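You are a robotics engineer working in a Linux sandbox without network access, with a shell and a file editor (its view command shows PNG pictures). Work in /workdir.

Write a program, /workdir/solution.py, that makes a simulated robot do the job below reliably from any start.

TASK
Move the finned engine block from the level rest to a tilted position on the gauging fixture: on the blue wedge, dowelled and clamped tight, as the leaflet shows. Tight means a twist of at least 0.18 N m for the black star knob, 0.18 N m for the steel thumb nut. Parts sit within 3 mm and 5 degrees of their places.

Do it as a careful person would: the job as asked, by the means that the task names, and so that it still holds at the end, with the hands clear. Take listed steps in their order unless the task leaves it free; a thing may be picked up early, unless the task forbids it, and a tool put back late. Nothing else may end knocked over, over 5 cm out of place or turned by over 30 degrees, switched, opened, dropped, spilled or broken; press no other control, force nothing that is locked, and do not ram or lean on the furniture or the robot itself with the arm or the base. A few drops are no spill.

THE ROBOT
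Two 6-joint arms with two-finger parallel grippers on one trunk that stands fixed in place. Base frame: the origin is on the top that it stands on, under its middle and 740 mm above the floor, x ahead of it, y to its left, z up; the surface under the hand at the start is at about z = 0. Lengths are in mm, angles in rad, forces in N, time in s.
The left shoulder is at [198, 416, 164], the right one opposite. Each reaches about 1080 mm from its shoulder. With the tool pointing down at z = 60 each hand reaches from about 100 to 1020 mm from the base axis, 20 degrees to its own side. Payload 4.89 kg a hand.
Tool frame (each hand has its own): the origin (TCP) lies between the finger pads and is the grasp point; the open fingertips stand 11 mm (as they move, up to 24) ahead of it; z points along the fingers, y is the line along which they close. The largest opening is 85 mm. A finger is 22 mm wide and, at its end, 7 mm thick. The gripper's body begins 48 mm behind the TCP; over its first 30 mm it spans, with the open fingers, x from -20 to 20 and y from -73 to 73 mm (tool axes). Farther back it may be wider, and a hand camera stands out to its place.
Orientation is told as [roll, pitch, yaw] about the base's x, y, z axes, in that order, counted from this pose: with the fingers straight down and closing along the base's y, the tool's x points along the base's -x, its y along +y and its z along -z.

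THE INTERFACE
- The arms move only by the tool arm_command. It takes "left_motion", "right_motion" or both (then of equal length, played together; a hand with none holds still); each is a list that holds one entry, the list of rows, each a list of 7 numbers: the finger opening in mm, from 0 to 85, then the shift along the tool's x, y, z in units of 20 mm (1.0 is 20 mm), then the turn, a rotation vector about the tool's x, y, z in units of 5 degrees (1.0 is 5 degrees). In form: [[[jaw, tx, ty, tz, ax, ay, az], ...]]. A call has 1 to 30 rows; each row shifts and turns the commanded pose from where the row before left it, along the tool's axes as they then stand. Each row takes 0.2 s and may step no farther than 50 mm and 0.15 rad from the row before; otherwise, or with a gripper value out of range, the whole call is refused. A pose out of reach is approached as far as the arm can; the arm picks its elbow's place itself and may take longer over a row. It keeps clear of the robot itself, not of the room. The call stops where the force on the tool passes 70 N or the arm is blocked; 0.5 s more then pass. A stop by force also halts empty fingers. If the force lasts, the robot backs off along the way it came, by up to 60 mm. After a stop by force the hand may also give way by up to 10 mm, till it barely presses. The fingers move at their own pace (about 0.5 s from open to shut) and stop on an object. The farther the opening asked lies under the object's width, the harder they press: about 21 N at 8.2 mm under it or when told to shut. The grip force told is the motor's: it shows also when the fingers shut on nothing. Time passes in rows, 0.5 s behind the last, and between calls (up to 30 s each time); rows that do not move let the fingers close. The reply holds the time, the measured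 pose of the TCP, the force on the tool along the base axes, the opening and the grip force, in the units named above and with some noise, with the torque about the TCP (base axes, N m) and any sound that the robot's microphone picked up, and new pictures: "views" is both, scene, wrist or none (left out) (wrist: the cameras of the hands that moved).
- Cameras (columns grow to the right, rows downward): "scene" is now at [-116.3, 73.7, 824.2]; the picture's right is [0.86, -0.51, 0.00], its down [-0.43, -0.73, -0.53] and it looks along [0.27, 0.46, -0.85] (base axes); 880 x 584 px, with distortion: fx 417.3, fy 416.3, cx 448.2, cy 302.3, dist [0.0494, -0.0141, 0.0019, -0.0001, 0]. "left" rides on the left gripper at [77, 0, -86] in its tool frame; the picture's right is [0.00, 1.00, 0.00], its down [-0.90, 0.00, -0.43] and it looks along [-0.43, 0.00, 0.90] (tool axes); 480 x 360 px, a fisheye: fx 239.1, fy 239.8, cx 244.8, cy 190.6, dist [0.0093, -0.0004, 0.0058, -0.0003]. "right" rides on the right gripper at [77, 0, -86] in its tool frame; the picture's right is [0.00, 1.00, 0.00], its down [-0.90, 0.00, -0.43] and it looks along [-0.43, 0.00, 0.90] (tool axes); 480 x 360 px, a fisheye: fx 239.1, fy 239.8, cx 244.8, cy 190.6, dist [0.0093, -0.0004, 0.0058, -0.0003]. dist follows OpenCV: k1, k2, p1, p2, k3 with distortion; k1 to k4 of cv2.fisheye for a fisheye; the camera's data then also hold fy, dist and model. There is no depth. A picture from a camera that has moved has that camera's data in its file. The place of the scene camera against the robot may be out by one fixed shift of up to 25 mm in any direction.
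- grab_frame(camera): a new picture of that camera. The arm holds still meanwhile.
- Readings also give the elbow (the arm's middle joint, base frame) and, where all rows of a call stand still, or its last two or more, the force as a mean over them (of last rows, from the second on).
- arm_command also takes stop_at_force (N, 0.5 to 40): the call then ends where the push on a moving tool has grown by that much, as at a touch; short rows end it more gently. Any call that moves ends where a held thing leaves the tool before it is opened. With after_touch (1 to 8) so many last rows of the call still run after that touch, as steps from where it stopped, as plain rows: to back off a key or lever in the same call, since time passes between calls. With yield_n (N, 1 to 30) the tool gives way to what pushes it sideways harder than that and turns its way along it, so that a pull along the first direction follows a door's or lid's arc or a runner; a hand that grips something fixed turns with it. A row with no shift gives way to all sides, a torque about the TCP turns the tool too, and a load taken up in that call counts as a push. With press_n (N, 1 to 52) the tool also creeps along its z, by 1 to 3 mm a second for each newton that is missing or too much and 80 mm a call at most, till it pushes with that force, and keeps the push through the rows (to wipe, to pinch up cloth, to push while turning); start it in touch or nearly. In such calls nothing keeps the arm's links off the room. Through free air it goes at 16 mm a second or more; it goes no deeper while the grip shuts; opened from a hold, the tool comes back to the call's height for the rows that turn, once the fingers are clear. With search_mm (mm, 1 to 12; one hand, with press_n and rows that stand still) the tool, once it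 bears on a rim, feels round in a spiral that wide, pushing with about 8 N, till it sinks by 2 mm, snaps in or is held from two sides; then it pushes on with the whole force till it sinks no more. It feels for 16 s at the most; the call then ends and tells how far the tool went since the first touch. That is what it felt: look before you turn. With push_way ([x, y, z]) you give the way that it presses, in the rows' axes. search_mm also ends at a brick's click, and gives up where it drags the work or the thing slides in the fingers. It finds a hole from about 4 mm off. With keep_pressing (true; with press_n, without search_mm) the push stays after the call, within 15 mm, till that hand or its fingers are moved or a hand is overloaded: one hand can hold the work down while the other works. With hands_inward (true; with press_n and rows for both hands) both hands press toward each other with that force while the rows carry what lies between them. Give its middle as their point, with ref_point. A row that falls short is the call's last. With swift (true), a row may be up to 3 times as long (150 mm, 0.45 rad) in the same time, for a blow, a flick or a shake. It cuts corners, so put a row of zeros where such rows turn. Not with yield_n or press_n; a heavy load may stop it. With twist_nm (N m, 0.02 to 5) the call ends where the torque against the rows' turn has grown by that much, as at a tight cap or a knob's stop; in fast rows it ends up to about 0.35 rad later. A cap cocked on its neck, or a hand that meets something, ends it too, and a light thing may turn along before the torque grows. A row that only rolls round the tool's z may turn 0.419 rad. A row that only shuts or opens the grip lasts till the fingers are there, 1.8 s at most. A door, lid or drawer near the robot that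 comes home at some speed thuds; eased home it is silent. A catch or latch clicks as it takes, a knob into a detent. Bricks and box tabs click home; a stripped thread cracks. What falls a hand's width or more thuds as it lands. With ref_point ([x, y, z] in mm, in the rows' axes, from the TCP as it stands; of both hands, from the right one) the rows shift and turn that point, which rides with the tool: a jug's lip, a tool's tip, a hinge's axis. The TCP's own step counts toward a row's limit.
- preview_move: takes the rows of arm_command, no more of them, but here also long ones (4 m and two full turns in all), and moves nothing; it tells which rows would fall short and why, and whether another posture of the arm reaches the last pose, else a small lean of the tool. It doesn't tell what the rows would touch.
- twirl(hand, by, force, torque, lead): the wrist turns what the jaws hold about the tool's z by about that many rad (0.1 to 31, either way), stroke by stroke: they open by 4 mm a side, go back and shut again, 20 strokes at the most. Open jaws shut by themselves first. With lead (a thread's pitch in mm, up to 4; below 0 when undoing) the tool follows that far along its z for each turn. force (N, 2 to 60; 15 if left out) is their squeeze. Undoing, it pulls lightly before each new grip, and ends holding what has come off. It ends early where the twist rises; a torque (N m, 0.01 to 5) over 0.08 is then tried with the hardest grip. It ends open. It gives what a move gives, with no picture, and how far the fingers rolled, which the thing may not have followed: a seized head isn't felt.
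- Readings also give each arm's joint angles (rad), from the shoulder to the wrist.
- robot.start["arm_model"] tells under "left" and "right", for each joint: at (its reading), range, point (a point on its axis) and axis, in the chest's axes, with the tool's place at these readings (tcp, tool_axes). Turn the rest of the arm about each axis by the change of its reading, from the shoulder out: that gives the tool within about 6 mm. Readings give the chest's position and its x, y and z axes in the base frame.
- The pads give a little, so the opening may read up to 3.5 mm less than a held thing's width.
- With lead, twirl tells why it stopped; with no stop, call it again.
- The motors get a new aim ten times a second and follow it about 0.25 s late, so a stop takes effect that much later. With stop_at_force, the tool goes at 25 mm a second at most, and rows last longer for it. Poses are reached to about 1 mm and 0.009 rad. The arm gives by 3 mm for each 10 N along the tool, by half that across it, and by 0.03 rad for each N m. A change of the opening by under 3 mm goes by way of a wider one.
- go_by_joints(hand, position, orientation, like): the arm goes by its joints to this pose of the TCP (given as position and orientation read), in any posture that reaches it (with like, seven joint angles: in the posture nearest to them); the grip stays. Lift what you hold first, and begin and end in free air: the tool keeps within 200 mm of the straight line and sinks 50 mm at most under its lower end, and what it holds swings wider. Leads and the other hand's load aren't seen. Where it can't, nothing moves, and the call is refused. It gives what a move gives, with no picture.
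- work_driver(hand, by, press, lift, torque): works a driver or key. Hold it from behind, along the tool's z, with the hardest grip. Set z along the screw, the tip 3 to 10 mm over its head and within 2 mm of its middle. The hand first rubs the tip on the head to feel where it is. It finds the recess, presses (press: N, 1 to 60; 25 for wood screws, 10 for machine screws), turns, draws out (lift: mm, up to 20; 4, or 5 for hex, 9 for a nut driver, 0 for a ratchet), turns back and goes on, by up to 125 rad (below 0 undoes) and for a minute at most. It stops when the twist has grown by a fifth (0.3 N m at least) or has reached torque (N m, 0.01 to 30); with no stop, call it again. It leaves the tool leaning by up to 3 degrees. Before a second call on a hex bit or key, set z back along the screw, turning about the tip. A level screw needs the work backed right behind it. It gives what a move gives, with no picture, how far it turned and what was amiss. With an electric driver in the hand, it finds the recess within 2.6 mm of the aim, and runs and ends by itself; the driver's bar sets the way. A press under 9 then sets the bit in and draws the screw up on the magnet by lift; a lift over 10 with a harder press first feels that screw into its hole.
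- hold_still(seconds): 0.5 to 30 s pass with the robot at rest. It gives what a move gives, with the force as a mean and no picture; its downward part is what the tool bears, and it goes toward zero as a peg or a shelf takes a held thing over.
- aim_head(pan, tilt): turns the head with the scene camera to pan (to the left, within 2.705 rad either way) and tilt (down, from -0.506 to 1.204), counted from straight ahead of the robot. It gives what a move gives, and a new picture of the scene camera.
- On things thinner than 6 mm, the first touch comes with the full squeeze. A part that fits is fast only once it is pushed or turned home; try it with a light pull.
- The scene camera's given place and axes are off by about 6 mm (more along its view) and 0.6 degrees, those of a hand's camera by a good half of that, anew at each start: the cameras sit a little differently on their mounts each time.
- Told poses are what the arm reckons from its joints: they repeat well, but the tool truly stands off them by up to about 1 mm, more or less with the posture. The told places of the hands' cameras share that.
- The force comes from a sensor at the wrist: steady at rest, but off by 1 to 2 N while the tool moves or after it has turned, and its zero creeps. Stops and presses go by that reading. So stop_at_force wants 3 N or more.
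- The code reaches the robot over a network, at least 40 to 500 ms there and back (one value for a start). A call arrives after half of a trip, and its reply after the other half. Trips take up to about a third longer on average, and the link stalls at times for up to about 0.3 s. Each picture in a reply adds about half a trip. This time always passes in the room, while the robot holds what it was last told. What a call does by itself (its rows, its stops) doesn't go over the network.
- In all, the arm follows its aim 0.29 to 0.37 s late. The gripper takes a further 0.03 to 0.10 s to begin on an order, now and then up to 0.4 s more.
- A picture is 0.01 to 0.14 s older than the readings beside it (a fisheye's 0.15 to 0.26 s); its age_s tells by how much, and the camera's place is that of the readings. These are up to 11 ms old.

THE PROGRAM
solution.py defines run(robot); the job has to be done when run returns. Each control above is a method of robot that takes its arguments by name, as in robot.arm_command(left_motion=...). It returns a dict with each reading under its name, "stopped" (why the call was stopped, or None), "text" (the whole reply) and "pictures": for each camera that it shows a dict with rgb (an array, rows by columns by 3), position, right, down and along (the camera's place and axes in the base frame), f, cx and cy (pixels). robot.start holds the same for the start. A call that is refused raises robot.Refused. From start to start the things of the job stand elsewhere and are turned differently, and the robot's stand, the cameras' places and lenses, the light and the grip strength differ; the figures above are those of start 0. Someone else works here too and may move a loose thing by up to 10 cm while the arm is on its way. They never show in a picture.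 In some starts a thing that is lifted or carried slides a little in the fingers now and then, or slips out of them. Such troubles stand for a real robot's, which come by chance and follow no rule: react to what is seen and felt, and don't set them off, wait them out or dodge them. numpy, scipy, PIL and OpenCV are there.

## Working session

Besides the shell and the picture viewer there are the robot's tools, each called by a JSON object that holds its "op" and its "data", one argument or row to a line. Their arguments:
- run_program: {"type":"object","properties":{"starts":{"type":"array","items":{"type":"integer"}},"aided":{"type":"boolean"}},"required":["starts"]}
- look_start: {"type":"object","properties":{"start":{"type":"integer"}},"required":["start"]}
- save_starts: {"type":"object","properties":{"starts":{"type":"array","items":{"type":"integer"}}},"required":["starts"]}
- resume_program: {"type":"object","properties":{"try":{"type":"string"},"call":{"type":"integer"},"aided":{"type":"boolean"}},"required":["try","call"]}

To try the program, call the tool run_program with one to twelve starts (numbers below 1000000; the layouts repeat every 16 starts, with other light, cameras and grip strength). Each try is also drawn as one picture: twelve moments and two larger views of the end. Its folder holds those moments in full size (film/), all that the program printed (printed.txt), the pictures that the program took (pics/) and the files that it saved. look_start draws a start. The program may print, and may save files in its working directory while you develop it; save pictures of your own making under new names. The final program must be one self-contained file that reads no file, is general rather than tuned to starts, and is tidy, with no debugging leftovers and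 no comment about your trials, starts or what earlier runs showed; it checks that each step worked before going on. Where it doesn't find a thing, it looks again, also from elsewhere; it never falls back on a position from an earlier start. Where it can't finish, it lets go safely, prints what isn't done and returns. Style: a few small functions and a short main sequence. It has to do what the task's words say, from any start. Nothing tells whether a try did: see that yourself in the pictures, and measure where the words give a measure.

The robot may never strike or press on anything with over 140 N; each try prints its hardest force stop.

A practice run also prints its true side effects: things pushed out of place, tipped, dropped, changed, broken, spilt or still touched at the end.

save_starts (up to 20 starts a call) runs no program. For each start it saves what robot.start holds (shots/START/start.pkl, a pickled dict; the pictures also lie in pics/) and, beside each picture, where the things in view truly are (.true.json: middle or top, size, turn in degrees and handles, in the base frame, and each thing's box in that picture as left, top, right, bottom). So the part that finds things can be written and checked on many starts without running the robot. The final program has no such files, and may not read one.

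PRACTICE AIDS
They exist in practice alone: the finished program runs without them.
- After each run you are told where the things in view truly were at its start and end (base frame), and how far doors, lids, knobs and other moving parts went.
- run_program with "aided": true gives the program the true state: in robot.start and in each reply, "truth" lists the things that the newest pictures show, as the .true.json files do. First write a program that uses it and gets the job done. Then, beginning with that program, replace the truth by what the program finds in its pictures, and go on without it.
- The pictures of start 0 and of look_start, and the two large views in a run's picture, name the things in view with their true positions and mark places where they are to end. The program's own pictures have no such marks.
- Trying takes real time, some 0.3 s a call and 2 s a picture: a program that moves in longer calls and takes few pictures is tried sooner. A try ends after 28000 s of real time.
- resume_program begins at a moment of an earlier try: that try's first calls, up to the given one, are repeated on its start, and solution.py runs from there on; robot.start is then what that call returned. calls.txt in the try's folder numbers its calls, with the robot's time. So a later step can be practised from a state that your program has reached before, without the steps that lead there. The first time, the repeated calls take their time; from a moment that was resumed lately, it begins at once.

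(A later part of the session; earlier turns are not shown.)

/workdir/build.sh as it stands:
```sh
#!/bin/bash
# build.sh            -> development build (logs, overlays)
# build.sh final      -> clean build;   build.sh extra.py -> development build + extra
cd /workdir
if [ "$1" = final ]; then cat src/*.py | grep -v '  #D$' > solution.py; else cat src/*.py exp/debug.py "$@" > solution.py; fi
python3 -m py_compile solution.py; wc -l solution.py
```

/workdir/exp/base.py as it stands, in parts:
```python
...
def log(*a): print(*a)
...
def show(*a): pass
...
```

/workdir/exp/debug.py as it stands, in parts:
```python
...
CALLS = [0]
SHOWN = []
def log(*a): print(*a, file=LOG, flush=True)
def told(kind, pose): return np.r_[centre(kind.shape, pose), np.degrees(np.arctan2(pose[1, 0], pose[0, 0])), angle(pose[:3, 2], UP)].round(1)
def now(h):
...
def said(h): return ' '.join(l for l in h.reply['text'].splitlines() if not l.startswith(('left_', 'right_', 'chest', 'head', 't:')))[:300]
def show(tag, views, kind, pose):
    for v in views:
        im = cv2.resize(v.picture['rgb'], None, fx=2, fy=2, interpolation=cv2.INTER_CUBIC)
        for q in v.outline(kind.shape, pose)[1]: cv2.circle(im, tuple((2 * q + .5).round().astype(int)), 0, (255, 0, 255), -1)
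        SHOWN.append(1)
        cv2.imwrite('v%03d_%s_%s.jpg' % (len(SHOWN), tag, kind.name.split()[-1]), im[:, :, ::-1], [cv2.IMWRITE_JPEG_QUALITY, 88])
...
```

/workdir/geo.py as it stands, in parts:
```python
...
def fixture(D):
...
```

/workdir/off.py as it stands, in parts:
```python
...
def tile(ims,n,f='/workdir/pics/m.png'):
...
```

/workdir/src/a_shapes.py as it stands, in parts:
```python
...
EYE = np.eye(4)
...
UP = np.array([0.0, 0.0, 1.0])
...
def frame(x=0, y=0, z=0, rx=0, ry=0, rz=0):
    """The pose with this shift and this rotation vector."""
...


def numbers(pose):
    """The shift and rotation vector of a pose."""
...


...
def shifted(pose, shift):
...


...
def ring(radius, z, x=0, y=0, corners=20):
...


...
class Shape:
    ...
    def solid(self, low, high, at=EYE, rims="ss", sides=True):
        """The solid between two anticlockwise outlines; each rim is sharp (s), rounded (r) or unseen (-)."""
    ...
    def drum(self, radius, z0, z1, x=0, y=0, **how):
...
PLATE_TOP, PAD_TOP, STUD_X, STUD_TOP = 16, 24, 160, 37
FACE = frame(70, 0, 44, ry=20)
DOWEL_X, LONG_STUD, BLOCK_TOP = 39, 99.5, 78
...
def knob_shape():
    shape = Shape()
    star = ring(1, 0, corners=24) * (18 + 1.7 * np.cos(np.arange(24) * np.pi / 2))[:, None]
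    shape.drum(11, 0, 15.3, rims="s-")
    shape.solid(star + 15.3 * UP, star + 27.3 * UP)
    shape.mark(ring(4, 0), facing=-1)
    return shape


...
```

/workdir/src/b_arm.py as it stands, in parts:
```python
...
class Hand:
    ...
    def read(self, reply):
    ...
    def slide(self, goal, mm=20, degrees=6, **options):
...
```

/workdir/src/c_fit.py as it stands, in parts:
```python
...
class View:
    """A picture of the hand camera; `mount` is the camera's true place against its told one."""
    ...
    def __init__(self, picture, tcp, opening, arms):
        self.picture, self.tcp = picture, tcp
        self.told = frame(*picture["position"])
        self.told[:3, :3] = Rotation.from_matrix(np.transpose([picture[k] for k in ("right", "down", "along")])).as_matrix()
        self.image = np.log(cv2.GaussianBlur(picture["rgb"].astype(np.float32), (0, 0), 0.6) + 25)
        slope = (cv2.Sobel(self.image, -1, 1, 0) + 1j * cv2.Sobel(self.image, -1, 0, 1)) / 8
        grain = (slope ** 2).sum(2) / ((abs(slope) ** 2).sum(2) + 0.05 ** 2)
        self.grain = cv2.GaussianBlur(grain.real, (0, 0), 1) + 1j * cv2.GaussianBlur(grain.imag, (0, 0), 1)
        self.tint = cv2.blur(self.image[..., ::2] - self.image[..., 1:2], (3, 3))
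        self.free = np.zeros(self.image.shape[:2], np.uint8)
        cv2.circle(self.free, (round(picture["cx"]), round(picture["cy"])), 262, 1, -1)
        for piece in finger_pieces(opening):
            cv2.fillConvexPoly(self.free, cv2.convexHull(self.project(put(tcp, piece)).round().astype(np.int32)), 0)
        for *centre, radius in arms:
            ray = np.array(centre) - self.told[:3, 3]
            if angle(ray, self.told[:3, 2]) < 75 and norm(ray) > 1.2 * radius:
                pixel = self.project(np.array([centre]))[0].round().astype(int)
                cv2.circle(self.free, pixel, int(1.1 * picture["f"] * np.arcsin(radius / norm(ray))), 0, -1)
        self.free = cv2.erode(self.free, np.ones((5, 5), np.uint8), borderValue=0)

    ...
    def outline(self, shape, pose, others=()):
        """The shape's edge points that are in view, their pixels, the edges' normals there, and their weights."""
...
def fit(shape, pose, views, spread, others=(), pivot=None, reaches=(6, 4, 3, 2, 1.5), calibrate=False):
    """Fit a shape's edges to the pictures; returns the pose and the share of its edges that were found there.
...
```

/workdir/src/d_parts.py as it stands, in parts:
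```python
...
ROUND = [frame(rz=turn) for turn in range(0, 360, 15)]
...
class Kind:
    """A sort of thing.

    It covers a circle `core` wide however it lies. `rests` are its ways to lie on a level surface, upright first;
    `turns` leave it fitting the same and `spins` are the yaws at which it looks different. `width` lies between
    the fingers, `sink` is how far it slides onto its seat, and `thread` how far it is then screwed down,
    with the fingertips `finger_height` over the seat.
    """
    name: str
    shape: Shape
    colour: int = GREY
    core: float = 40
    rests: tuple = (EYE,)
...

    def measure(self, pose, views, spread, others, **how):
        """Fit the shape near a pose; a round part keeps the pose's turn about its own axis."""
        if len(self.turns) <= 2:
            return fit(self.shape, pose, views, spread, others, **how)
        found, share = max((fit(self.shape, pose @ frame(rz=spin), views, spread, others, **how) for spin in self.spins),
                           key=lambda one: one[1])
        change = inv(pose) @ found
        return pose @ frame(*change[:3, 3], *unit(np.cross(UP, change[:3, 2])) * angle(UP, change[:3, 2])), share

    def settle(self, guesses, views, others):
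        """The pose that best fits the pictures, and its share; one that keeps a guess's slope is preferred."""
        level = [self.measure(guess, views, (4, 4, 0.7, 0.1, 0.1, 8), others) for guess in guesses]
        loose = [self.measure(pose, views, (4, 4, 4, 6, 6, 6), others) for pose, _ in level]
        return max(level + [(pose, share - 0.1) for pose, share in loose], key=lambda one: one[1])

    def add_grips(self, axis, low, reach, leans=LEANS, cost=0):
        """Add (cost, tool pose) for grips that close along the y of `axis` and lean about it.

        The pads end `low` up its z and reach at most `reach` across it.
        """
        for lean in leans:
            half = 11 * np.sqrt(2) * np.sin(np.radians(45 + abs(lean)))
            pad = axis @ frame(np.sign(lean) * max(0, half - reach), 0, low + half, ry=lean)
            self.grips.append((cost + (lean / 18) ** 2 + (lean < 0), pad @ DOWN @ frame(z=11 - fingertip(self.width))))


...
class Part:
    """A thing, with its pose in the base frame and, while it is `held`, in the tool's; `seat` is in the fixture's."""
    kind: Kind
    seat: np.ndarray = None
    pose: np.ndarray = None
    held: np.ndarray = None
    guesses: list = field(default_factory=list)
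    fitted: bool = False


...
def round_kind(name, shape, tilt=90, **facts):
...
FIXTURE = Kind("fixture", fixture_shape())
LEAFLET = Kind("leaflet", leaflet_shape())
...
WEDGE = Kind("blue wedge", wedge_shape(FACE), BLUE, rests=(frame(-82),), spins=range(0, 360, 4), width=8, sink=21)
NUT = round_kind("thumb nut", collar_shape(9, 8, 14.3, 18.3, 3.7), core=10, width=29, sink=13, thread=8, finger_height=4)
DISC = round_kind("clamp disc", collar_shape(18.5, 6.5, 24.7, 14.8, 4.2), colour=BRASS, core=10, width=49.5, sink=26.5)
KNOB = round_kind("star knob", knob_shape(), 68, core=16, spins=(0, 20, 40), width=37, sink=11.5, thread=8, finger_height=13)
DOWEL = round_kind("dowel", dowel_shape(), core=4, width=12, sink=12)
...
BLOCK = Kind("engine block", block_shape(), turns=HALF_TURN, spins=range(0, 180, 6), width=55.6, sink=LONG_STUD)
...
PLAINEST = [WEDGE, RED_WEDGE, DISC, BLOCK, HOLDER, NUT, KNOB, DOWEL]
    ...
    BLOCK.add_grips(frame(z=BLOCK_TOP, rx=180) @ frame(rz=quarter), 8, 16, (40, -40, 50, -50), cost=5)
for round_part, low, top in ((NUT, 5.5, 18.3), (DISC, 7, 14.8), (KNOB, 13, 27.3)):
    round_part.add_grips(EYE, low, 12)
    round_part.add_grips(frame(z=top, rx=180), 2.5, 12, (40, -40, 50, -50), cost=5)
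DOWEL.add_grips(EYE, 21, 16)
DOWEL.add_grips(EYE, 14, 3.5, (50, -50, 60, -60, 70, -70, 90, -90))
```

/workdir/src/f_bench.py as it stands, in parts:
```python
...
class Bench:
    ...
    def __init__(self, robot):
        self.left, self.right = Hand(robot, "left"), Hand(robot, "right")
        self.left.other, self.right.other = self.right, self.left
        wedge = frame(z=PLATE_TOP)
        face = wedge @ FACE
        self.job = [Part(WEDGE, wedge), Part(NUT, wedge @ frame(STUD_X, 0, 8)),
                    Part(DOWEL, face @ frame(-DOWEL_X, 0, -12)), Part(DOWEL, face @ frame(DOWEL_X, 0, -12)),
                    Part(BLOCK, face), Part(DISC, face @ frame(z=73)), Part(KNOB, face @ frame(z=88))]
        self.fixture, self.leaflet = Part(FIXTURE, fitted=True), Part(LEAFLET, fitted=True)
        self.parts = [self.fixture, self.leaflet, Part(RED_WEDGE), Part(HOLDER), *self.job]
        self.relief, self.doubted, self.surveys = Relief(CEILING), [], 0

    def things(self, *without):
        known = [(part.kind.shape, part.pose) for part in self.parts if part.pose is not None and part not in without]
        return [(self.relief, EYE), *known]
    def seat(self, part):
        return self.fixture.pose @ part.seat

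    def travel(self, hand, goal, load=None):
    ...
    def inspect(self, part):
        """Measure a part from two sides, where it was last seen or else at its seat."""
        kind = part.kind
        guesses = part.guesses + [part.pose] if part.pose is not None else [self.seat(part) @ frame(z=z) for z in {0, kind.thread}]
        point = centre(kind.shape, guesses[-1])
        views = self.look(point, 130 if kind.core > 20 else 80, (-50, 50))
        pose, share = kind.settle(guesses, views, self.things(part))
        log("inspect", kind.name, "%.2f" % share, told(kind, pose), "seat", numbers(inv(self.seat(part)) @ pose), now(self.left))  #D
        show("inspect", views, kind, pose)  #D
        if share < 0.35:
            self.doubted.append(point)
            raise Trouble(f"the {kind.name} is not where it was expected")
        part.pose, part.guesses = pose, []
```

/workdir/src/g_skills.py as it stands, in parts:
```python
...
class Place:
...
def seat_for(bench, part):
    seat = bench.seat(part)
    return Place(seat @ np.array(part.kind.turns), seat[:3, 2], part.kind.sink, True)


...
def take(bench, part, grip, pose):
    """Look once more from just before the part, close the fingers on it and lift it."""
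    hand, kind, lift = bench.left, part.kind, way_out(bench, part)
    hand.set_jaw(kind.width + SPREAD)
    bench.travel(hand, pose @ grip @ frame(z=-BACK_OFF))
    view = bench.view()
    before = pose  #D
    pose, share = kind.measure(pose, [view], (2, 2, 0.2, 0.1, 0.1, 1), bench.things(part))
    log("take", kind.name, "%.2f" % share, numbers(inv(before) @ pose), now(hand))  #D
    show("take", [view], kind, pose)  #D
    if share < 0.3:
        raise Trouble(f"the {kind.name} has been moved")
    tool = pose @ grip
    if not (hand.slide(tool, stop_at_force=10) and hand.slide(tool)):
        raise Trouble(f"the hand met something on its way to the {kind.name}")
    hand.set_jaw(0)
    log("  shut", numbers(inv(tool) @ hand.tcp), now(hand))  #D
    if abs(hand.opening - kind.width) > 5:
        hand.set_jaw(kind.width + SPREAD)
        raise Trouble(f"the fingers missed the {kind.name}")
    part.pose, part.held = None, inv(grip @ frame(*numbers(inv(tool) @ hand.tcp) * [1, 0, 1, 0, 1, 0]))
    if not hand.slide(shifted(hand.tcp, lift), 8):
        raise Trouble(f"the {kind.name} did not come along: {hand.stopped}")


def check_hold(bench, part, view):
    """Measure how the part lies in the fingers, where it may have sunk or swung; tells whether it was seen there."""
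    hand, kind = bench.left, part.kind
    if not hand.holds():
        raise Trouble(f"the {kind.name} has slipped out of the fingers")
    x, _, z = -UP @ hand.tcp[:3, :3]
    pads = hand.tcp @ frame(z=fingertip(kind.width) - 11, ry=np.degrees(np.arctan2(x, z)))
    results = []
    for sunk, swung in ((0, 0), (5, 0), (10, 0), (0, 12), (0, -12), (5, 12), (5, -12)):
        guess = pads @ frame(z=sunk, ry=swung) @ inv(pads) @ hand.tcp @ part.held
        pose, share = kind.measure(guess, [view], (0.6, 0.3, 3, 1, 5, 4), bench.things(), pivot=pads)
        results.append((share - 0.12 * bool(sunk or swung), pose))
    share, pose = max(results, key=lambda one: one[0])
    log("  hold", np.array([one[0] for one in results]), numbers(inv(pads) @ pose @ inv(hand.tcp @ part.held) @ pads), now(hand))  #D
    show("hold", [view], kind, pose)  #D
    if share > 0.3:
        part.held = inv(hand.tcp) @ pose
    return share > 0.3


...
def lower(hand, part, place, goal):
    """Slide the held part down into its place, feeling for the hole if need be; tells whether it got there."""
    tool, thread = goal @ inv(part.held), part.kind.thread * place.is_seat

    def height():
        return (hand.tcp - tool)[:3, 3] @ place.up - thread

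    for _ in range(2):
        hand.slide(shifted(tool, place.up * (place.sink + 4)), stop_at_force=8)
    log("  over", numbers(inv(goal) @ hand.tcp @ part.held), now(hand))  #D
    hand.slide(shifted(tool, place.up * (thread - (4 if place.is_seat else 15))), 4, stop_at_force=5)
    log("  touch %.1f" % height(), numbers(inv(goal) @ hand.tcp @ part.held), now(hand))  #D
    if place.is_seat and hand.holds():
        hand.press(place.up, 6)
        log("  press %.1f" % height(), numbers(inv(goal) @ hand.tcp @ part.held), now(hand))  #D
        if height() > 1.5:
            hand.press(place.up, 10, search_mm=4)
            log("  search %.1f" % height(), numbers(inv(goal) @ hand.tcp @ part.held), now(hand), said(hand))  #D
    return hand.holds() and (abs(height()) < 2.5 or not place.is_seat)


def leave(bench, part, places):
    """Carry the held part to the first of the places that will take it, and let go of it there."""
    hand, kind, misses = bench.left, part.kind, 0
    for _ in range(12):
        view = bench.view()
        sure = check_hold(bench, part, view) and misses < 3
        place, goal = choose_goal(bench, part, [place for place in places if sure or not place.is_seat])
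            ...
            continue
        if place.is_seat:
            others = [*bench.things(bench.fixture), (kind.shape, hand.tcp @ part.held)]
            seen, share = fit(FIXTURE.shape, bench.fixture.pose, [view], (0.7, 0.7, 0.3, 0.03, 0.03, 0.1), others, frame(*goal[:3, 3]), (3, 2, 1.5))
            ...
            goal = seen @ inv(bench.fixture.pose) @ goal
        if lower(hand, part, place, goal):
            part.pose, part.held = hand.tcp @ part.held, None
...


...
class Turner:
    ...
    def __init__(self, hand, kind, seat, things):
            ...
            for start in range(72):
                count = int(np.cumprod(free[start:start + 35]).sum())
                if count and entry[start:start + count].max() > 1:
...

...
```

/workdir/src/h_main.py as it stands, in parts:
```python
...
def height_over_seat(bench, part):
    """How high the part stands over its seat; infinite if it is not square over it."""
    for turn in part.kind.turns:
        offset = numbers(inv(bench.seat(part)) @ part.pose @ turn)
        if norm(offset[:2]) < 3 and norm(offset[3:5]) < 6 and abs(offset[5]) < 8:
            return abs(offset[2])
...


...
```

View /workdir/pics/m.png

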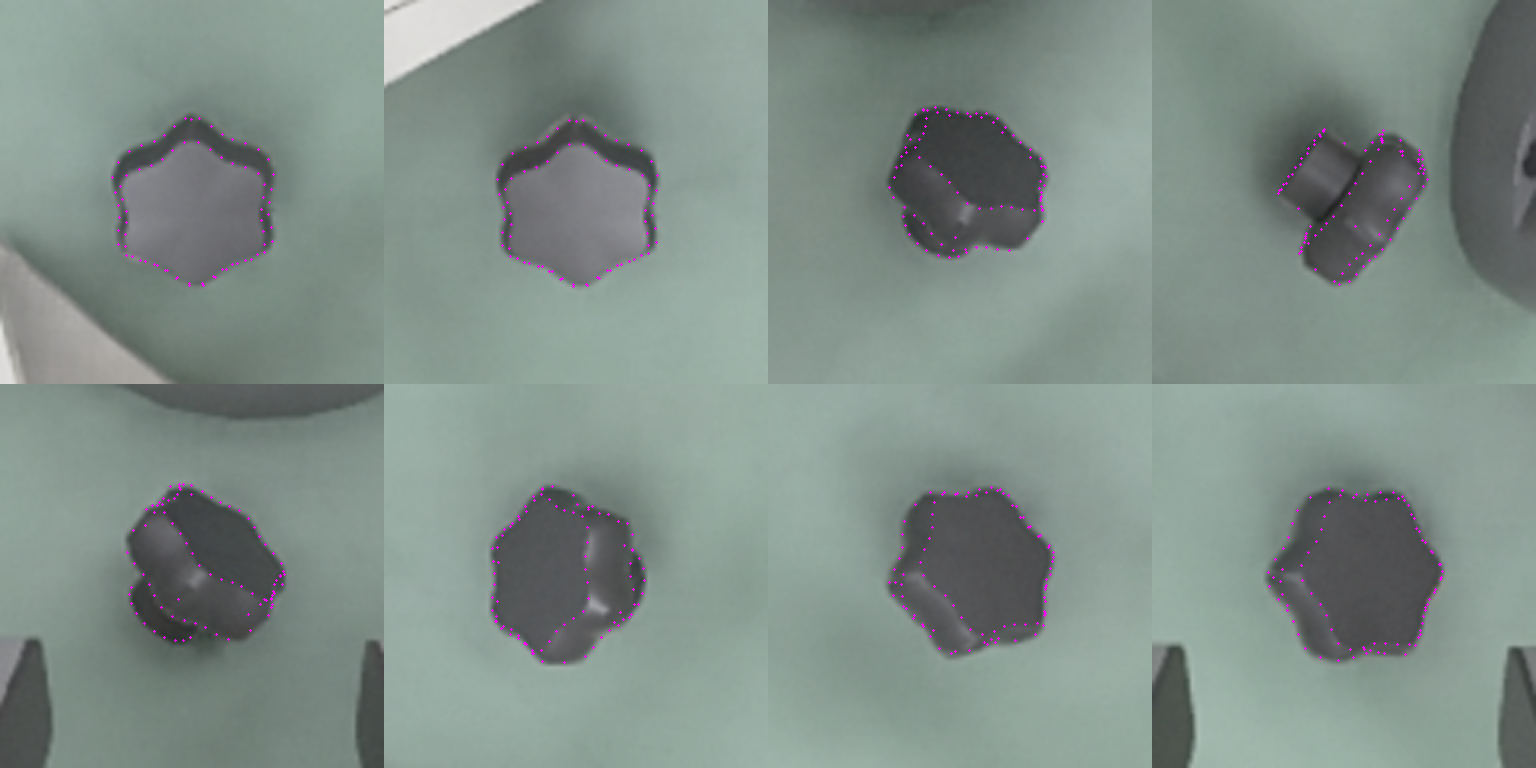

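```bash
cd /workdir
python3 - <<'E'
import re
def sub(f,a,b,n=1):
    s=open(f).read(); assert s.count(a)>=1,(f,a); open(f,'w').write(s.replace(a,b) if n==0 else s.replace(a,b,n))
sub('src/a_shapes.py','''    star = ring(1, 0, corners=24) * (18 + 1.7 * np.cos(np.arange(24) * np.pi / 2))[:, None]
    shape.drum(11, 0, 15.3, rims="s-")
    shape.solid(star + 15.3 * UP, star + 27.3 * UP)
''','''    star = ring(1, 0, corners=24) * np.tile([16.6, 18, 20.1, 18], 6)[:, None]
    shape.drum(9.5, 0, 12, rims="s-")
    shape.solid(0.93 * star + 12 * UP, star + 22.2 * UP, rims="sr")
    shape.solid(star + 22.2 * UP, 0.88 * star + 25.4 * UP, rims="-s")
''')
s=open('src/d_parts.py').read()
i=s.index('    def measure('); j=s.index('    def add_grips')
s=s[:i]+'''    def settle(self, guesses, views, others):
        """The pose that best fits the pictures, and its share; one that keeps a guess's slope is preferred."""
        guesses = [guess @ frame(rz=spin) for guess in guesses for spin in (self.spins if self.thread else [0])]
        level = [fit(self.shape, guess, views, (4, 4, 0.7, 0.1, 0.1, 8), others) for guess in guesses]
        loose = [fit(self.shape, pose, views, (4, 4, 4, 6, 6, 6), others) for pose, _ in level]
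        return max(level + [(pose, share - 0.12) for pose, share in loose], key=lambda one: one[1])

'''+s[j:]
s=s.replace("`turns` leave it fitting the same and","`turns` leave it the same and")
s=s.replace('''KNOB = round_kind("star knob", knob_shape(), 68, core=16, spins=(0, 20, 40), width=37, sink=11.5, thread=8, finger_height=13)''',
'''KNOB = round_kind("star knob", knob_shape(), 53.4, core=16, spins=(0, 20, 40), width=37, sink=11.5, thread=8, finger_height=13)
KNOB.turns = ROUND[::4]''')
s=s.replace('''for round_part, low, top in ((NUT, 5.5, 18.3), (DISC, 7, 14.8), (KNOB, 13, 27.3)):
    round_part.add_grips(EYE, low, 12)
    round_part.add_grips(frame(z=top, rx=180), 2.5, 12, (40, -40, 50, -50), cost=5)
''','''for round_part, low, top in ((NUT, 5.5, 18.3), (DISC, 7, 14.8), (KNOB, 11, 25.4)):
    round_part.add_grips(frame(rz=90), low, 12)
    round_part.add_grips(frame(z=top, rx=180) @ frame(rz=90), 2.5, 12, (40, -40, 50, -50), cost=5)
KNOB.add_grips(EYE, 11, 12, cost=3)
''')
s=s.replace('''    """A thing, with its pose in the base frame and, while it is `held`, in the tool's; `seat` is in the fixture's."""
    kind: Kind
    seat: np.ndarray = None
''','''    """A thing, with its pose in the base frame and, while it is `held`, in the tool's; `seat` is in its support's."""
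    kind: Kind
    support: "Part" = None
    seat: np.ndarray = None
''')
open('src/d_parts.py','w').write(s)
sub('src/f_bench.py','''        wedge = frame(z=PLATE_TOP)
        face = wedge @ FACE
        self.job = [Part(WEDGE, wedge), Part(NUT, wedge @ frame(STUD_X, 0, 8)),
                    Part(DOWEL, face @ frame(-DOWEL_X, 0, -12)), Part(DOWEL, face @ frame(DOWEL_X, 0, -12)),
                    Part(BLOCK, face), Part(DISC, face @ frame(z=73)), Part(KNOB, face @ frame(z=88))]
        self.fixture, self.leaflet = Part(FIXTURE, fitted=True), Part(LEAFLET, fitted=True)
''','''        self.fixture, self.leaflet = Part(FIXTURE, fitted=True), Part(LEAFLET, fitted=True)
        wedge = Part(WEDGE, self.fixture, frame(z=PLATE_TOP))
        self.job = [wedge, Part(NUT, self.fixture, frame(STUD_X, 0, PLATE_TOP + 8)),
                    *(Part(DOWEL, wedge, FACE @ frame(x, 0, -12)) for x in (-DOWEL_X, DOWEL_X)),
                    Part(BLOCK, wedge, FACE), Part(DISC, wedge, FACE @ frame(z=73)), Part(KNOB, wedge, FACE @ frame(z=88))]
''')
sub('src/f_bench.py','''        return self.fixture.pose @ part.seat
''','''        return part.pose if part.support is None else self.seat(part.support) @ part.seat
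''')
sub('src/f_bench.py','''show("inspect", views, kind, pose)''','''show("inspect", views, kind, pose, guesses=guesses, things=self.things(part))''')
g='src/g_skills.py'
sub(g,'''seat @ np.array(part.kind.turns), seat''','''seat @ np.array(ROUND if part.kind.thread else part.kind.turns), seat''')
sub(g,'''kind.measure(pose, [view], (2, 2''','''fit(kind.shape, pose, [view], (2, 2''')
sub(g,'''show("take", [view], kind, pose)''','''show("take", [view], kind, pose, before=before, things=bench.things(part))''')
sub(g,'''    results = []
    for sunk, swung in''','''    results = [fit(kind.shape, hand.tcp @ part.held, [view], (0.4, 0.3, 0.3, 0.3, 0.3, 2), bench.things(), pads, (3, 2, 1.5))]
    for sunk, swung in''')
sub(g,'''        pose, share = kind.measure(guess, [view], (0.6, 0.3, 3, 1, 5, 4), bench.things(), pivot=pads)
        results.append((share - 0.12 * bool(sunk or swung), pose))
    share, pose = max(results, key=lambda one: one[0])
    log("  hold", np.array([one[0] for one in results])''','''        pose, share = fit(kind.shape, guess, [view], (0.6, 0.3, 3, 1, 5, 4), bench.things(), pads)
        results.append((pose, share - 0.12 - 0.05 * bool(sunk or swung)))
    pose, share = max(results, key=lambda one: one[1])
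    log("  hold", np.array([one[1] for one in results])''')
sub(g,'''show("hold", [view], kind, pose)''','''show("hold", [view], kind, pose, held=part.held, things=bench.things())''')
s=open(g).read()
s=s.replace("numbers(inv(goal) @ hand.tcp @ part.held)","miss()")
s=s.replace('''    for _ in range(2):
        hand.slide(shifted(tool, place.up * (place.sink + 4))''','''    def miss():  #D
        return np.r_[((hand.tcp @ part.held - goal)[:3, 3]) @ place.poses[0][:3, :3], numbers(inv(goal) @ hand.tcp @ part.held)[3:]]  #D
    for _ in range(2):
        hand.slide(shifted(tool, place.up * (place.sink + 4))''')
s=s.replace("(abs(height()) < 2.5 or not place.is_seat)","(-5 < height() < 2.5 or not place.is_seat)")
i=s.index('            others = [*bench.things(bench.fixture)'); j=s.index('        if lower(hand')
s=s[:i]+'''            support = bench.seat(part.support)
            others = [*bench.things(part.support), (kind.shape, hand.tcp @ part.held)]
            seen, share = fit(part.support.kind.shape, support, [view], (0.9, 0.9, 0.3, 0.03, 0.03, 0.2), others, frame(*goal[:3, 3]), (3, 2, 1.5))
            log("  local %.2f" % share, numbers(inv(place.poses[0]) @ seen @ inv(support) @ place.poses[0]))  #D
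            s2, share = fit(FIXTURE.shape, bench.fixture.pose, [view], (0.9, 0.9, 0.3, 0.03, 0.03, 0.2), [*bench.things(bench.fixture), others[-1]], frame(*goal[:3, 3]), (3, 2, 1.5))  #D
            log("  fixtu %.2f" % share, numbers(inv(place.poses[0]) @ s2 @ inv(bench.fixture.pose) @ place.poses[0]))  #D
            show("local", [view], part.support.kind, seen, things=others)  #D
            goal = seen @ inv(support) @ goal
'''+s[j:]
s=s.replace('''                count = int(np.cumprod(free[start:start + 35]).sum())''','''                count = int(np.cumprod(free[start:start + 35]).sum())''')
open(g,'w').write(s)
sub('src/h_main.py','''    for turn in part.kind.turns:
        offset = numbers(inv(bench.seat(part)) @ part.pose @ turn)
''','''    for seat in seat_for(bench, part).poses:
        offset = numbers(inv(seat) @ part.pose)
''')
sub('exp/debug.py','''def show(tag, views, kind, pose):
    for v in views:''','''def show(tag, views, kind, pose, things=(), **more):
    import pickle
    names = {id(k.shape): k.name for k in PLAINEST + [FIXTURE, LEAFLET]}
    pickle.dump(dict(tag=tag, kind=kind.name, pose=pose, call=CALLS[0], first=len(SHOWN) + 1, mount=View.mount, views=[(v.picture['position'], v.tcp, v.opening) for v in views],
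                     things=[(names[id(s)], p) for s, p in things if id(s) in names], **more), RECORD); RECORD.flush()
    for v in views:''')
sub('exp/debug.py',"SHOWN = []\n","SHOWN = []\nRECORD = open('record.pkl', 'wb')\n")
sub('exp/debug.py',"v.outline(kind.shape, pose)[1]","v.outline(kind.shape, pose, things)[1]")
sub('src/c_fit.py','''        self.picture, self.tcp = picture, tcp
''','''        self.picture = picture
        self.tcp, self.opening = tcp, opening  #D
''')
E
grep -n "measure(" src/*.py; grep -n "view.tcp" src/*.py; cat exp/plan_test2.py | head -50
```

```text
__name__='x'
exec(open('/workdir/exp/plan_test.py').read())
def hands(r):
    B=Bench.__new__(Bench);h,b=Hand(r,'left'),Hand(r,'right');h.other,b.other=b,h;return h,b
def mk(j): return hands(fake(j))
def told(kind, pose): return np.r_[centre(kind.shape, pose), np.degrees(np.arctan2(pose[1, 0], pose[0, 0])), angle(pose[:3, 2], UP)].round(1)
exec(open('/workdir/exp/data.py').read())
src=open('/workdir/exp/plan_test.py').read();body=src[src.index('    B=scene(s)'):]
body=body.replace('B=scene(s);','''D=data(s);B=Bench(fake());OUT.clear();t0=time.time();B.look=lambda *a:D['fixture'];B.find_fixture(D['survey'])
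    LK=[Bench.look,[]];B.travel=lambda h,g:LK[1].append(numbers(g@DOWN).round().tolist());B.view=lambda:0;B.left.set_jaw=0;Bench.look(B,put(B.fixture.pose,np.array([[60,0,16]]))[0],130,(-135,-45,45,135))
    B.take_stock(D['survey']);print(s,'stock %.0fs'%(time.time()-t0),' '.join(' '.join(o.split()[-9:-7]) if 0 else o.split('[')[0].replace('  found','')[-12:] for o in OUT),[(l[2],int(norm(l[3:5]))) for l in LK[1]])
    for p,k in zip(B.job[1:],('nut','dowel','dowel','block','disc','knob')):
        if k in D and k!='dowel':
            pose,sh=p.kind.settle(p.guesses+[p.pose],D[k],B.things(p));print('   ',k,'%.2f'%sh,told(p.kind,p.pose),told(p.kind,pose),truth_of(s)[k][0]) if k=='block' or pose[2,2]<.99 or sh<.5 else 0;p.pose=pose
    ''')
exec('for s in list(RUNS)[int(sys.argv[1])::2]:\n'+body)
```

```bash
cd /workdir; ./build.sh
```

```text
1476 solution.py
```

{"op": "run_program", "data": {
  "starts": [18,3,4,0,1,10]
}}

```text
start 18: the program ran to its end; ended at 815 s after 379 calls; force stops 0; side effects: none; picture: runs/036_start18/film.png
truly, at the start (base frame, mm): blue tilt wedge middle [260.0, 187.0, 50.0], turned -90.0 degrees; steel dowel middle [163.0, 714.0, 18.0], turned -36.0 degrees; steel dowel middle [195.0, 674.0, 18.0], turned 22.0 degrees; finned engine block middle [384.0, 658.0, 39.0], turned 87.0 degrees; brass clamp disc middle [205.0, 791.0, 8.0], turned 100.0 degrees; steel thumb nut middle [193.0, 894.0, 9.0], turned -135.0 degrees; black star knob middle [504.0, 749.0, 13.0], turned 162.0 degrees; hinge pin middle [385.0, -63.0, 47.0], turned -90.0 degrees; nylon washer middle [320.0, -37.0, 21.0], turned -90.0 degrees; red tilt wedge middle [365.0, 194.0, 58.0], turned -90.0 degrees; nylon washer middle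 [320.0, -89.0, 21.0], turned -90.0 degrees; dowel holder middle [330.0, 840.0, 8.0], turned -90.0 degrees; flanged bush middle [255.0, -37.0, 18.0], turned -90.0 degrees; hinge pin middle [385.0, -167.0, 47.0], turned -90.0 degrees; flanged bush middle [255.0, -89.0, 18.0], turned -90.0 degrees; peg board middle [320.0, -115.0, 13.0], turned -90.0 degrees
truly, at the end (base frame, mm): blue tilt wedge middle [285.0, 462.0, 66.0], turned -90.0 degrees; steel dowel middle [285.0, 451.0, 53.0], turned -145.0 degrees; finned engine block middle [286.0, 476.0, 97.0], turned 91.0 degrees; brass clamp disc middle [286.0, 462.0, 136.0], turned 81.0 degrees; steel thumb nut middle [285.0, 400.0, 33.0], turned 104.0 degrees; black star knob middle [285.0, 455.0, 156.0], turned 82.0 degrees
Looking again, as the left hand finds no free way.
The block is set up on the blue wedge, dowelled and clamped tight.

start 3: the program ran to its end; ended at 1004 s after 492 calls; force stops 0; side effects: none; picture: runs/036_start3/film.png
truly, at the start (base frame, mm): blue tilt wedge middle [260.0, 187.0, 50.0], turned -90.0 degrees; steel dowel middle [189.0, 632.0, 18.0], turned 123.0 degrees; steel dowel middle [222.0, 800.0, 18.0], turned -53.0 degrees; finned engine block middle [280.0, 692.0, 63.0], turned 142.0 degrees; brass clamp disc middle [403.0, 949.0, 8.0], turned 78.0 degrees; steel thumb nut middle [187.0, 870.0, 9.0], turned 82.0 degrees; black star knob middle [84.0, 720.0, 13.0], turned -105.0 degrees; hinge pin middle [385.0, -63.0, 47.0], turned -90.0 degrees; nylon washer middle [320.0, -37.0, 21.0], turned -90.0 degrees; nylon washer middle [320.0, -89.0, 21.0], turned -90.0 degrees; flanged bush middle [255.0, -37.0, 18.0], turned -90.0 degrees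; hinge pin middle [385.0, -167.0, 47.0], turned -90.0 degrees; red tilt wedge middle [365.0, 194.0, 58.0], turned -90.0 degrees; peg board middle [320.0, -115.0, 13.0], turned -90.0 degrees; flanged bush middle [255.0, -89.0, 18.0], turned -90.0 degrees; red locking cap middle [320.0, -141.0, 18.0], turned 0.0 degrees
truly, at the end (base frame, mm): blue tilt wedge middle [284.0, 461.0, 66.0], turned -90.0 degrees; steel dowel middle [284.0, 450.0, 53.0], turned 0.0 degrees; finned engine block middle [285.0, 475.0, 97.0], turned 89.0 degrees; brass clamp disc middle [285.0, 461.0, 136.0], turned 95.0 degrees; steel thumb nut middle [285.0, 400.0, 33.0], turned -19.0 degrees; black star knob middle [84.0, 720.0, 13.0], turned -105.0 degrees; hinge pin middle [385.0, -167.0, 47.0], turned -90.0 degrees; hinge pin middle [385.0, -63.0, 47.0], turned -90.0 degrees; red locking cap middle [320.0, -141.0, 18.0], turned 0.0 degrees; red locking cap middle [320.0, -193.0, 18.0], turned 0.0 degrees; nylon washer middle [320.0, -89.0, 21.0], turned -90.0 degrees; flanged bush middle [255.0, -141.0, 18.0], turned -90.0 degrees; flanged bush middle [255.0, -193.0, 18.0], turned -90.0 degrees; peg board middle [320.0, -115.0, 13.0], turned -90.0 degrees; nylon washer middle [320.0, -37.0, 21.0], turned -90.0 degrees; flanged bush middle [255.0, -89.0, 18.0], turned -90.0 degrees
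Looking again, as the hand finds no place to look from.
Looking again, as the hand finds no place to look from.
Looking again, as the hand finds no place to look from.
Looking again, as the hand finds no place to look from.
Looking again, as the hand finds no place to look from.
Looking again, as the hand finds no place to look from.
Looking again, as the hand finds no place to look from.
Looking again, as the hand finds no place to look from.
Looking again, as the hand finds no place to look from.
Looking again, as the hand finds no place to look from.
Looking again, as the hand finds no place to look from.
Looking again, as the hand finds no place to look from.
Looking again, as the hand finds no place to look from.
Looking again, as the hand finds no place to look from.
Stopped, as the star knob would not go into its place. Not done: star knob

start 4: the program crashed; ended at 534 s after 224 calls; force stops 0; side effects: none; picture: runs/036_start4/film.png
truly, at the start (base frame, mm): blue tilt wedge middle [260.0, 187.0, 50.0], turned -90.0 degrees; steel dowel middle [167.0, 551.0, 18.0], turned -80.0 degrees; steel dowel middle [96.0, 815.0, 18.0], turned -149.0 degrees; finned engine block middle [261.0, 454.0, 55.0], turned -68.0 degrees; brass clamp disc middle [158.0, 776.0, 8.0], turned -163.0 degrees; steel thumb nut middle [499.0, 737.0, 9.0], turned 52.0 degrees; black star knob middle [170.0, 624.0, 13.0], turned 51.0 degrees; hinge pin middle [385.0, -63.0, 47.0], turned -90.0 degrees; dowel holder middle [330.0, 840.0, 8.0], turned -90.0 degrees; nylon washer middle [320.0, -37.0, 21.0], turned -90.0 degrees; nylon washer middle [320.0, -89.0, 21.0], turned -90.0 degrees; hinge pin middle [385.0, -167.0, 47.0], turned -90.0 degrees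; red tilt wedge middle [365.0, 194.0, 58.0], turned -90.0 degrees; peg board middle [320.0, -115.0, 13.0], turned -90.0 degrees; flanged bush middle [255.0, -37.0, 18.0], turned -90.0 degrees; red locking cap middle [320.0, -141.0, 18.0], turned 0.0 degrees
truly, at the end (base frame, mm): blue tilt wedge middle [285.0, 462.0, 66.0], turned -90.0 degrees; steel dowel middle [167.0, 551.0, 18.0], turned -80.0 degrees; steel dowel middle [96.0, 815.0, 18.0], turned -149.0 degrees; finned engine block middle [479.0, 878.0, 39.0], turned -29.0 degrees; brass clamp disc middle [158.0, 776.0, 8.0], turned -163.0 degrees; steel thumb nut middle [285.0, 400.0, 33.0], turned -59.0 degrees; black star knob middle [170.0, 624.0, 13.0], turned 51.0 degrees; hinge pin middle [385.0, -167.0, 47.0], turned -90.0 degrees; red locking cap middle [320.0, -193.0, 18.0], turned 0.0 degrees; flanged bush middle [255.0, -193.0, 18.0], turned -90.0 degrees; red locking cap middle [320.0, -141.0, 18.0], turned 0.0 degrees; flanged bush middle [255.0, -141.0, 18.0], turned -90.0 degrees; nylon washer middle [320.0, -89.0, 21.0], turned -90.0 degrees; hinge pin middle [385.0, -63.0, 47.0], turned -90.0 degrees; peg board middle [320.0, -115.0, 13.0], turned -90.0 degrees; flanged bush middle [255.0, -89.0, 18.0], turned -90.0 degrees
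Looking again, as the thumb nut did not come along: stopped in row 7 (left hand): the held thing left the tool; the commanded pose is now the measured one.
Looking again, as the left hand finds no free way.
Looking again, as the left hand was stopped on its way: None.
Traceback (most recent call last):
  File "solution.py", line 1434, in run
    install(bench, part)
    ~~~~~~~^^^^^^^^^^^^^
  File "solution.py", line 1394, in install
    bench.survey()
    ~~~~~~~~~~~~^^
  File "solution.py", line 1035, in survey
    self.take_stock(views)
    ~~~~~~~~~~~~~~~^^^^^^^
  File "solution.py", line 1024, in take_stock
    part.pose, share = part.kind.settle(part.guesses, near, self.things())
                       ~~~~~~~~~~~~~~~~^^^^^^^^^^^^^^^^^^^^^^^^^^^^^^^^^^^
  File "solution.py", line 648, in settle
    level = [fit(self.shape, guess, views, (4, 4, 0.7, 0.1, 0.1, 8), others) for guess in guesses]
             ~~~^^^^^^^^^^^^^^^^^^^^^^^^^^^^^^^^^^^^^^^^^^^^^^^^^^^^^^^^^^^^
  File "solution.py", line 603, in fit
    strength, miss = np.concatenate([match[3] for match in matches]), misses(guess)
                     ~~~~~~~~~~~~~~^^^^^^^^^^^^^^^^^^^^^^^^^^^^^^^^^
ValueError: need at least one array to concatenate

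start 0: the program crashed; ended at 815 s after 464 calls; force stops 0; side effects: none; picture: runs/036_start0/film.png
truly, at the start (base frame, mm): blue tilt wedge middle [260.0, 187.0, 50.0], turned -90.0 degrees; steel dowel middle [388.0, 710.0, 18.0], turned -152.0 degrees; steel dowel middle [359.0, 919.0, 18.0], turned -111.0 degrees; finned engine block middle [187.0, 635.0, 49.0], turned 42.0 degrees; brass clamp disc middle [176.0, 858.0, 8.0], turned 133.0 degrees; steel thumb nut middle [429.0, 890.0, 9.0], turned 172.0 degrees; black star knob middle [411.0, 653.0, 13.0], turned -5.0 degrees; dowel holder middle [330.0, 840.0, 8.0], turned -90.0 degrees; hinge pin middle [385.0, -63.0, 47.0], turned -90.0 degrees; nylon washer middle [320.0, -37.0, 21.0], turned -90.0 degrees; nylon washer middle [320.0, -89.0, 21.0], turned -90.0 degrees; flanged bush middle [255.0, -37.0, 18.0], turned -90.0 degrees; hinge pin middle [385.0, -167.0, 47.0], turned -90.0 degrees; red locking cap middle [320.0, -141.0, 18.0], turned 0.0 degrees; peg board middle [320.0, -115.0, 13.0], turned -90.0 degrees; flanged bush middle [255.0, -89.0, 18.0], turned -90.0 degrees
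truly, at the end (base frame, mm): blue tilt wedge middle [284.0, 462.0, 66.0], turned -90.0 degrees; steel dowel middle [403.0, 695.0, 6.0], turned -138.0 degrees; steel dowel middle [284.0, 524.0, 79.0], turned -126.0 degrees; finned engine block middle [187.0, 635.0, 49.0], turned 42.0 degrees; brass clamp disc middle [176.0, 858.0, 8.0], turned 133.0 degrees; steel thumb nut middle [285.0, 400.0, 33.0], turned 39.0 degrees; black star knob middle [411.0, 653.0, 13.0], turned -5.0 degrees; hinge pin middle [385.0, -167.0, 47.0], turned -90.0 degrees; red locking cap middle [320.0, -193.0, 18.0], turned 0.0 degrees; flanged bush middle [255.0, -193.0, 18.0], turned -90.0 degrees; red locking cap middle [320.0, -141.0, 18.0], turned 0.0 degrees; flanged bush middle [255.0, -141.0, 18.0], turned -90.0 degrees; nylon washer middle [320.0, -89.0, 21.0], turned -90.0 degrees; hinge pin middle [385.0, -63.0, 47.0], turned -90.0 degrees; peg board middle [320.0, -115.0, 13.0], turned -90.0 degrees; flanged bush middle [255.0, -89.0, 18.0], turned -90.0 degrees
Looking again, as the dowel did not come along: stopped in row 7 (left hand): the held thing left the tool; the commanded pose is now the measured one.
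Looking again, as the dowel has been moved.
Traceback (most recent call last):
  File "solution.py", line 1434, in run
    install(bench, part)
    ~~~~~~~^^^^^^^^^^^^^
  File "solution.py", line 1394, in install
    bench.survey()
    ~~~~~~~~~~~~^^
  File "solution.py", line 1035, in survey
    self.take_stock(views)
    ~~~~~~~~~~~~~~~^^^^^^^
  File "solution.py", line 1024, in take_stock
    part.pose, share = part.kind.settle(part.guesses, near, self.things())
                       ~~~~~~~~~~~~~~~~^^^^^^^^^^^^^^^^^^^^^^^^^^^^^^^^^^^
  File "solution.py", line 648, in settle
    level = [fit(self.shape, guess, views, (4, 4, 0.7, 0.1, 0.1, 8), others) for guess in guesses]
             ~~~^^^^^^^^^^^^^^^^^^^^^^^^^^^^^^^^^^^^^^^^^^^^^^^^^^^^^^^^^^^^
  File "solution.py", line 603, in fit
    strength, miss = np.concatenate([match[3] for match in matches]), misses(guess)
                     ~~~~~~~~~~~~~~^^^^^^^^^^^^^^^^^^^^^^^^^^^^^^^^^
ValueError: need at least one array to concatenate

start 1: the program ran to its end; ended at 1341 s after 579 calls; force stops 0; side effects: none; picture: runs/036_start1/film.png
truly, at the start (base frame, mm): blue tilt wedge middle [260.0, 187.0, 50.0], turned -90.0 degrees; steel dowel middle [496.0, 904.0, 18.0], turned 91.0 degrees; steel dowel middle [451.0, 708.0, 18.0], turned 122.0 degrees; finned engine block middle [231.0, 825.0, 28.0], turned 39.0 degrees; brass clamp disc middle [421.0, 641.0, 8.0], turned -38.0 degrees; steel thumb nut middle [256.0, 890.0, 9.0], turned -83.0 degrees; black star knob middle [156.0, 908.0, 13.0], turned 110.0 degrees; hinge pin middle [385.0, -63.0, 47.0], turned -90.0 degrees; nylon washer middle [320.0, -37.0, 21.0], turned -90.0 degrees; nylon washer middle [320.0, -89.0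, 21.0], turned -90.0 degrees; red tilt wedge middle [365.0, 194.0, 58.0], turned -90.0 degrees; hinge pin middle [385.0, -167.0, 47.0], turned -90.0 degrees; dowel holder middle [330.0, 840.0, 8.0], turned -90.0 degrees; peg board middle [320.0, -115.0, 13.0], turned -90.0 degrees; flanged bush middle [255.0, -37.0, 18.0], turned -90.0 degrees; red locking cap middle [320.0, -141.0, 18.0], turned 0.0 degrees
truly, at the end (base frame, mm): blue tilt wedge middle [285.0, 462.0, 66.0], turned -90.0 degrees; steel dowel middle [286.0, 451.0, 53.0], turned 25.0 degrees; finned engine block middle [285.0, 476.0, 97.0], turned 90.0 degrees; brass clamp disc middle [286.0, 462.0, 136.0], turned -84.0 degrees; steel thumb nut middle [285.0, 400.0, 33.0], turned -143.0 degrees; black star knob middle [37.0, 947.0, 15.0], turned -56.0 degrees; hinge pin middle [385.0, -167.0, 47.0], turned -90.0 degrees; red locking cap middle [320.0, -193.0, 18.0], turned 0.0 degrees; flanged bush middle [255.0, -193.0, 18.0], turned -90.0 degrees; red locking cap middle [320.0, -141.0, 18.0], turned 0.0 degrees; flanged bush middle [255.0, -141.0, 18.0], turned -90.0 degrees; nylon washer middle [320.0, -89.0, 21.0], turned -90.0 degrees; hinge pin middle [385.0, -63.0, 47.0], turned -90.0 degrees; peg board middle [320.0, -115.0, 13.0], turned -90.0 degrees; flanged bush middle [255.0, -89.0, 18.0], turned -90.0 degrees; nylon washer middle [320.0, -37.0, 21.0], turned -90.0 degrees
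Looking again, as the engine block did not come along: stopped in row 7 (left hand): the held thing left the tool; the commanded pose is now the measured one.
Looking again, as the left hand was stopped on its way: stopped in row 10 (left hand): the held thing left the tool; the commanded pose is now the measured one.
Looking again, as the hand finds no place to look from.
Looking again, as the hand finds no place to look from.
Looking again, as the hand finds no place to look from.
Looking again, as the hand finds no place to look from.
Looking again, as the star knob is not where it was expected.
Looking again, as the hand finds no place to look from.
Looking again, as the hand finds no place to look from.
Looking again, as the hand finds no place to look from.
Looking again, as the hand finds no place to look from.
Looking again, as the hand finds no place to look from.
Looking again, as the hand finds no place to look from.
Looking again, as the hand finds no place to look from.
Looking again, as the hand finds no place to look from.
Stopped, as the star knob would not go into its place. Not done: star knob

start 10: the program ran to its end; ended at 1029 s after 324 calls; force stops 0; side effects: none; picture: runs/036_start10/film.png
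truly, at the start (base frame, mm): blue tilt wedge middle [260.0, 187.0, 50.0], turned -90.0 degrees; steel dowel middle [123.0, 593.0, 18.0], turned -66.0 degrees; steel dowel middle [379.0, 550.0, 6.0], turned 102.0 degrees; finned engine block middle [272.0, 934.0, 39.0], turned 92.0 degrees; brass clamp disc middle [430.0, 608.0, 8.0], turned 159.0 degrees; steel thumb nut middle [102.0, 656.0, 9.0], turned 8.0 degrees; black star knob middle [186.0, 787.0, 13.0], turned 80.0 degrees; hinge pin middle [385.0, -63.0, 47.0], turned -90.0 degrees; nylon washer middle [320.0, -37.0, 21.0], turned -90.0 degrees; dowel holder middle [330.0, 840.0, 8.0], turned -90.0 degrees; nylon washer middle [320.0, -89.0, 21.0], turned -90.0 degrees; flanged bush middle [255.0, -37.0, 18.0], turned -90.0 degrees; hinge pin middle [385.0, -167.0, 47.0], turned -90.0 degrees; red tilt wedge middle [365.0, 194.0, 58.0], turned -90.0 degrees; flanged bush middle [255.0, -89.0, 18.0], turned -90.0 degrees; peg board middle [320.0, -115.0, 13.0], turned -90.0 degrees
truly, at the end (base frame, mm): blue tilt wedge middle [285.0, 461.0, 66.0], turned -90.0 degrees; steel dowel middle [379.0, 550.0, 6.0], turned 102.0 degrees; finned engine block middle [272.0, 934.0, 39.0], turned 92.0 degrees; brass clamp disc middle [430.0, 608.0, 8.0], turned 159.0 degrees; steel thumb nut middle [102.0, 656.0, 9.0], turned 8.0 degrees; black star knob middle [186.0, 787.0, 13.0], turned 80.0 degrees; hinge pin middle [385.0, -167.0, 47.0], turned -90.0 degrees; red locking cap middle [320.0, -193.0, 18.0], turned 0.0 degrees; flanged bush middle [255.0, -193.0, 18.0], turned -90.0 degrees; red locking cap middle [320.0, -141.0, 18.0], turned 0.0 degrees; flanged bush middle [255.0, -141.0, 18.0], turned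 -90.0 degrees; nylon washer middle [320.0, -89.0, 21.0], turned -90.0 degrees; hinge pin middle [385.0, -63.0, 47.0], turned -90.0 degrees; peg board middle [320.0, -115.0, 13.0], turned -90.0 degrees; flanged bush middle [255.0, -89.0, 18.0], turned -90.0 degrees; nylon washer middle [320.0, -37.0, 21.0], turned -90.0 degrees
Looking again, as the left hand was stopped on its way: stopped in row 1 (left hand): the held thing left the tool; the commanded pose is now the measured one.
Looking again, as the hand finds no place to look from.
Looking again, as the hand finds no place to look from.
Looking again, as the hand finds no place to look from.
Looking again, as the hand finds no place to look from.
Looking again, as the hand finds no place to look from.
Looking again, as the hand finds no place to look from.
Looking again, as the hand finds no place to look from.
Looking again, as the hand finds no place to look from.
Looking again, as the hand finds no place to look from.
Looking again, as the hand finds no place to look from.
Looking again, as the hand finds no place to look from.
Looking again, as the hand finds no place to look from.
Looking again, as the hand finds no place to look from.
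Looking again, as the hand finds no place to look from.
Stopped, as the thumb nut would not go into its place. Not done: thumb nut, dowel, dowel, engine block, clamp disc, star knob
```

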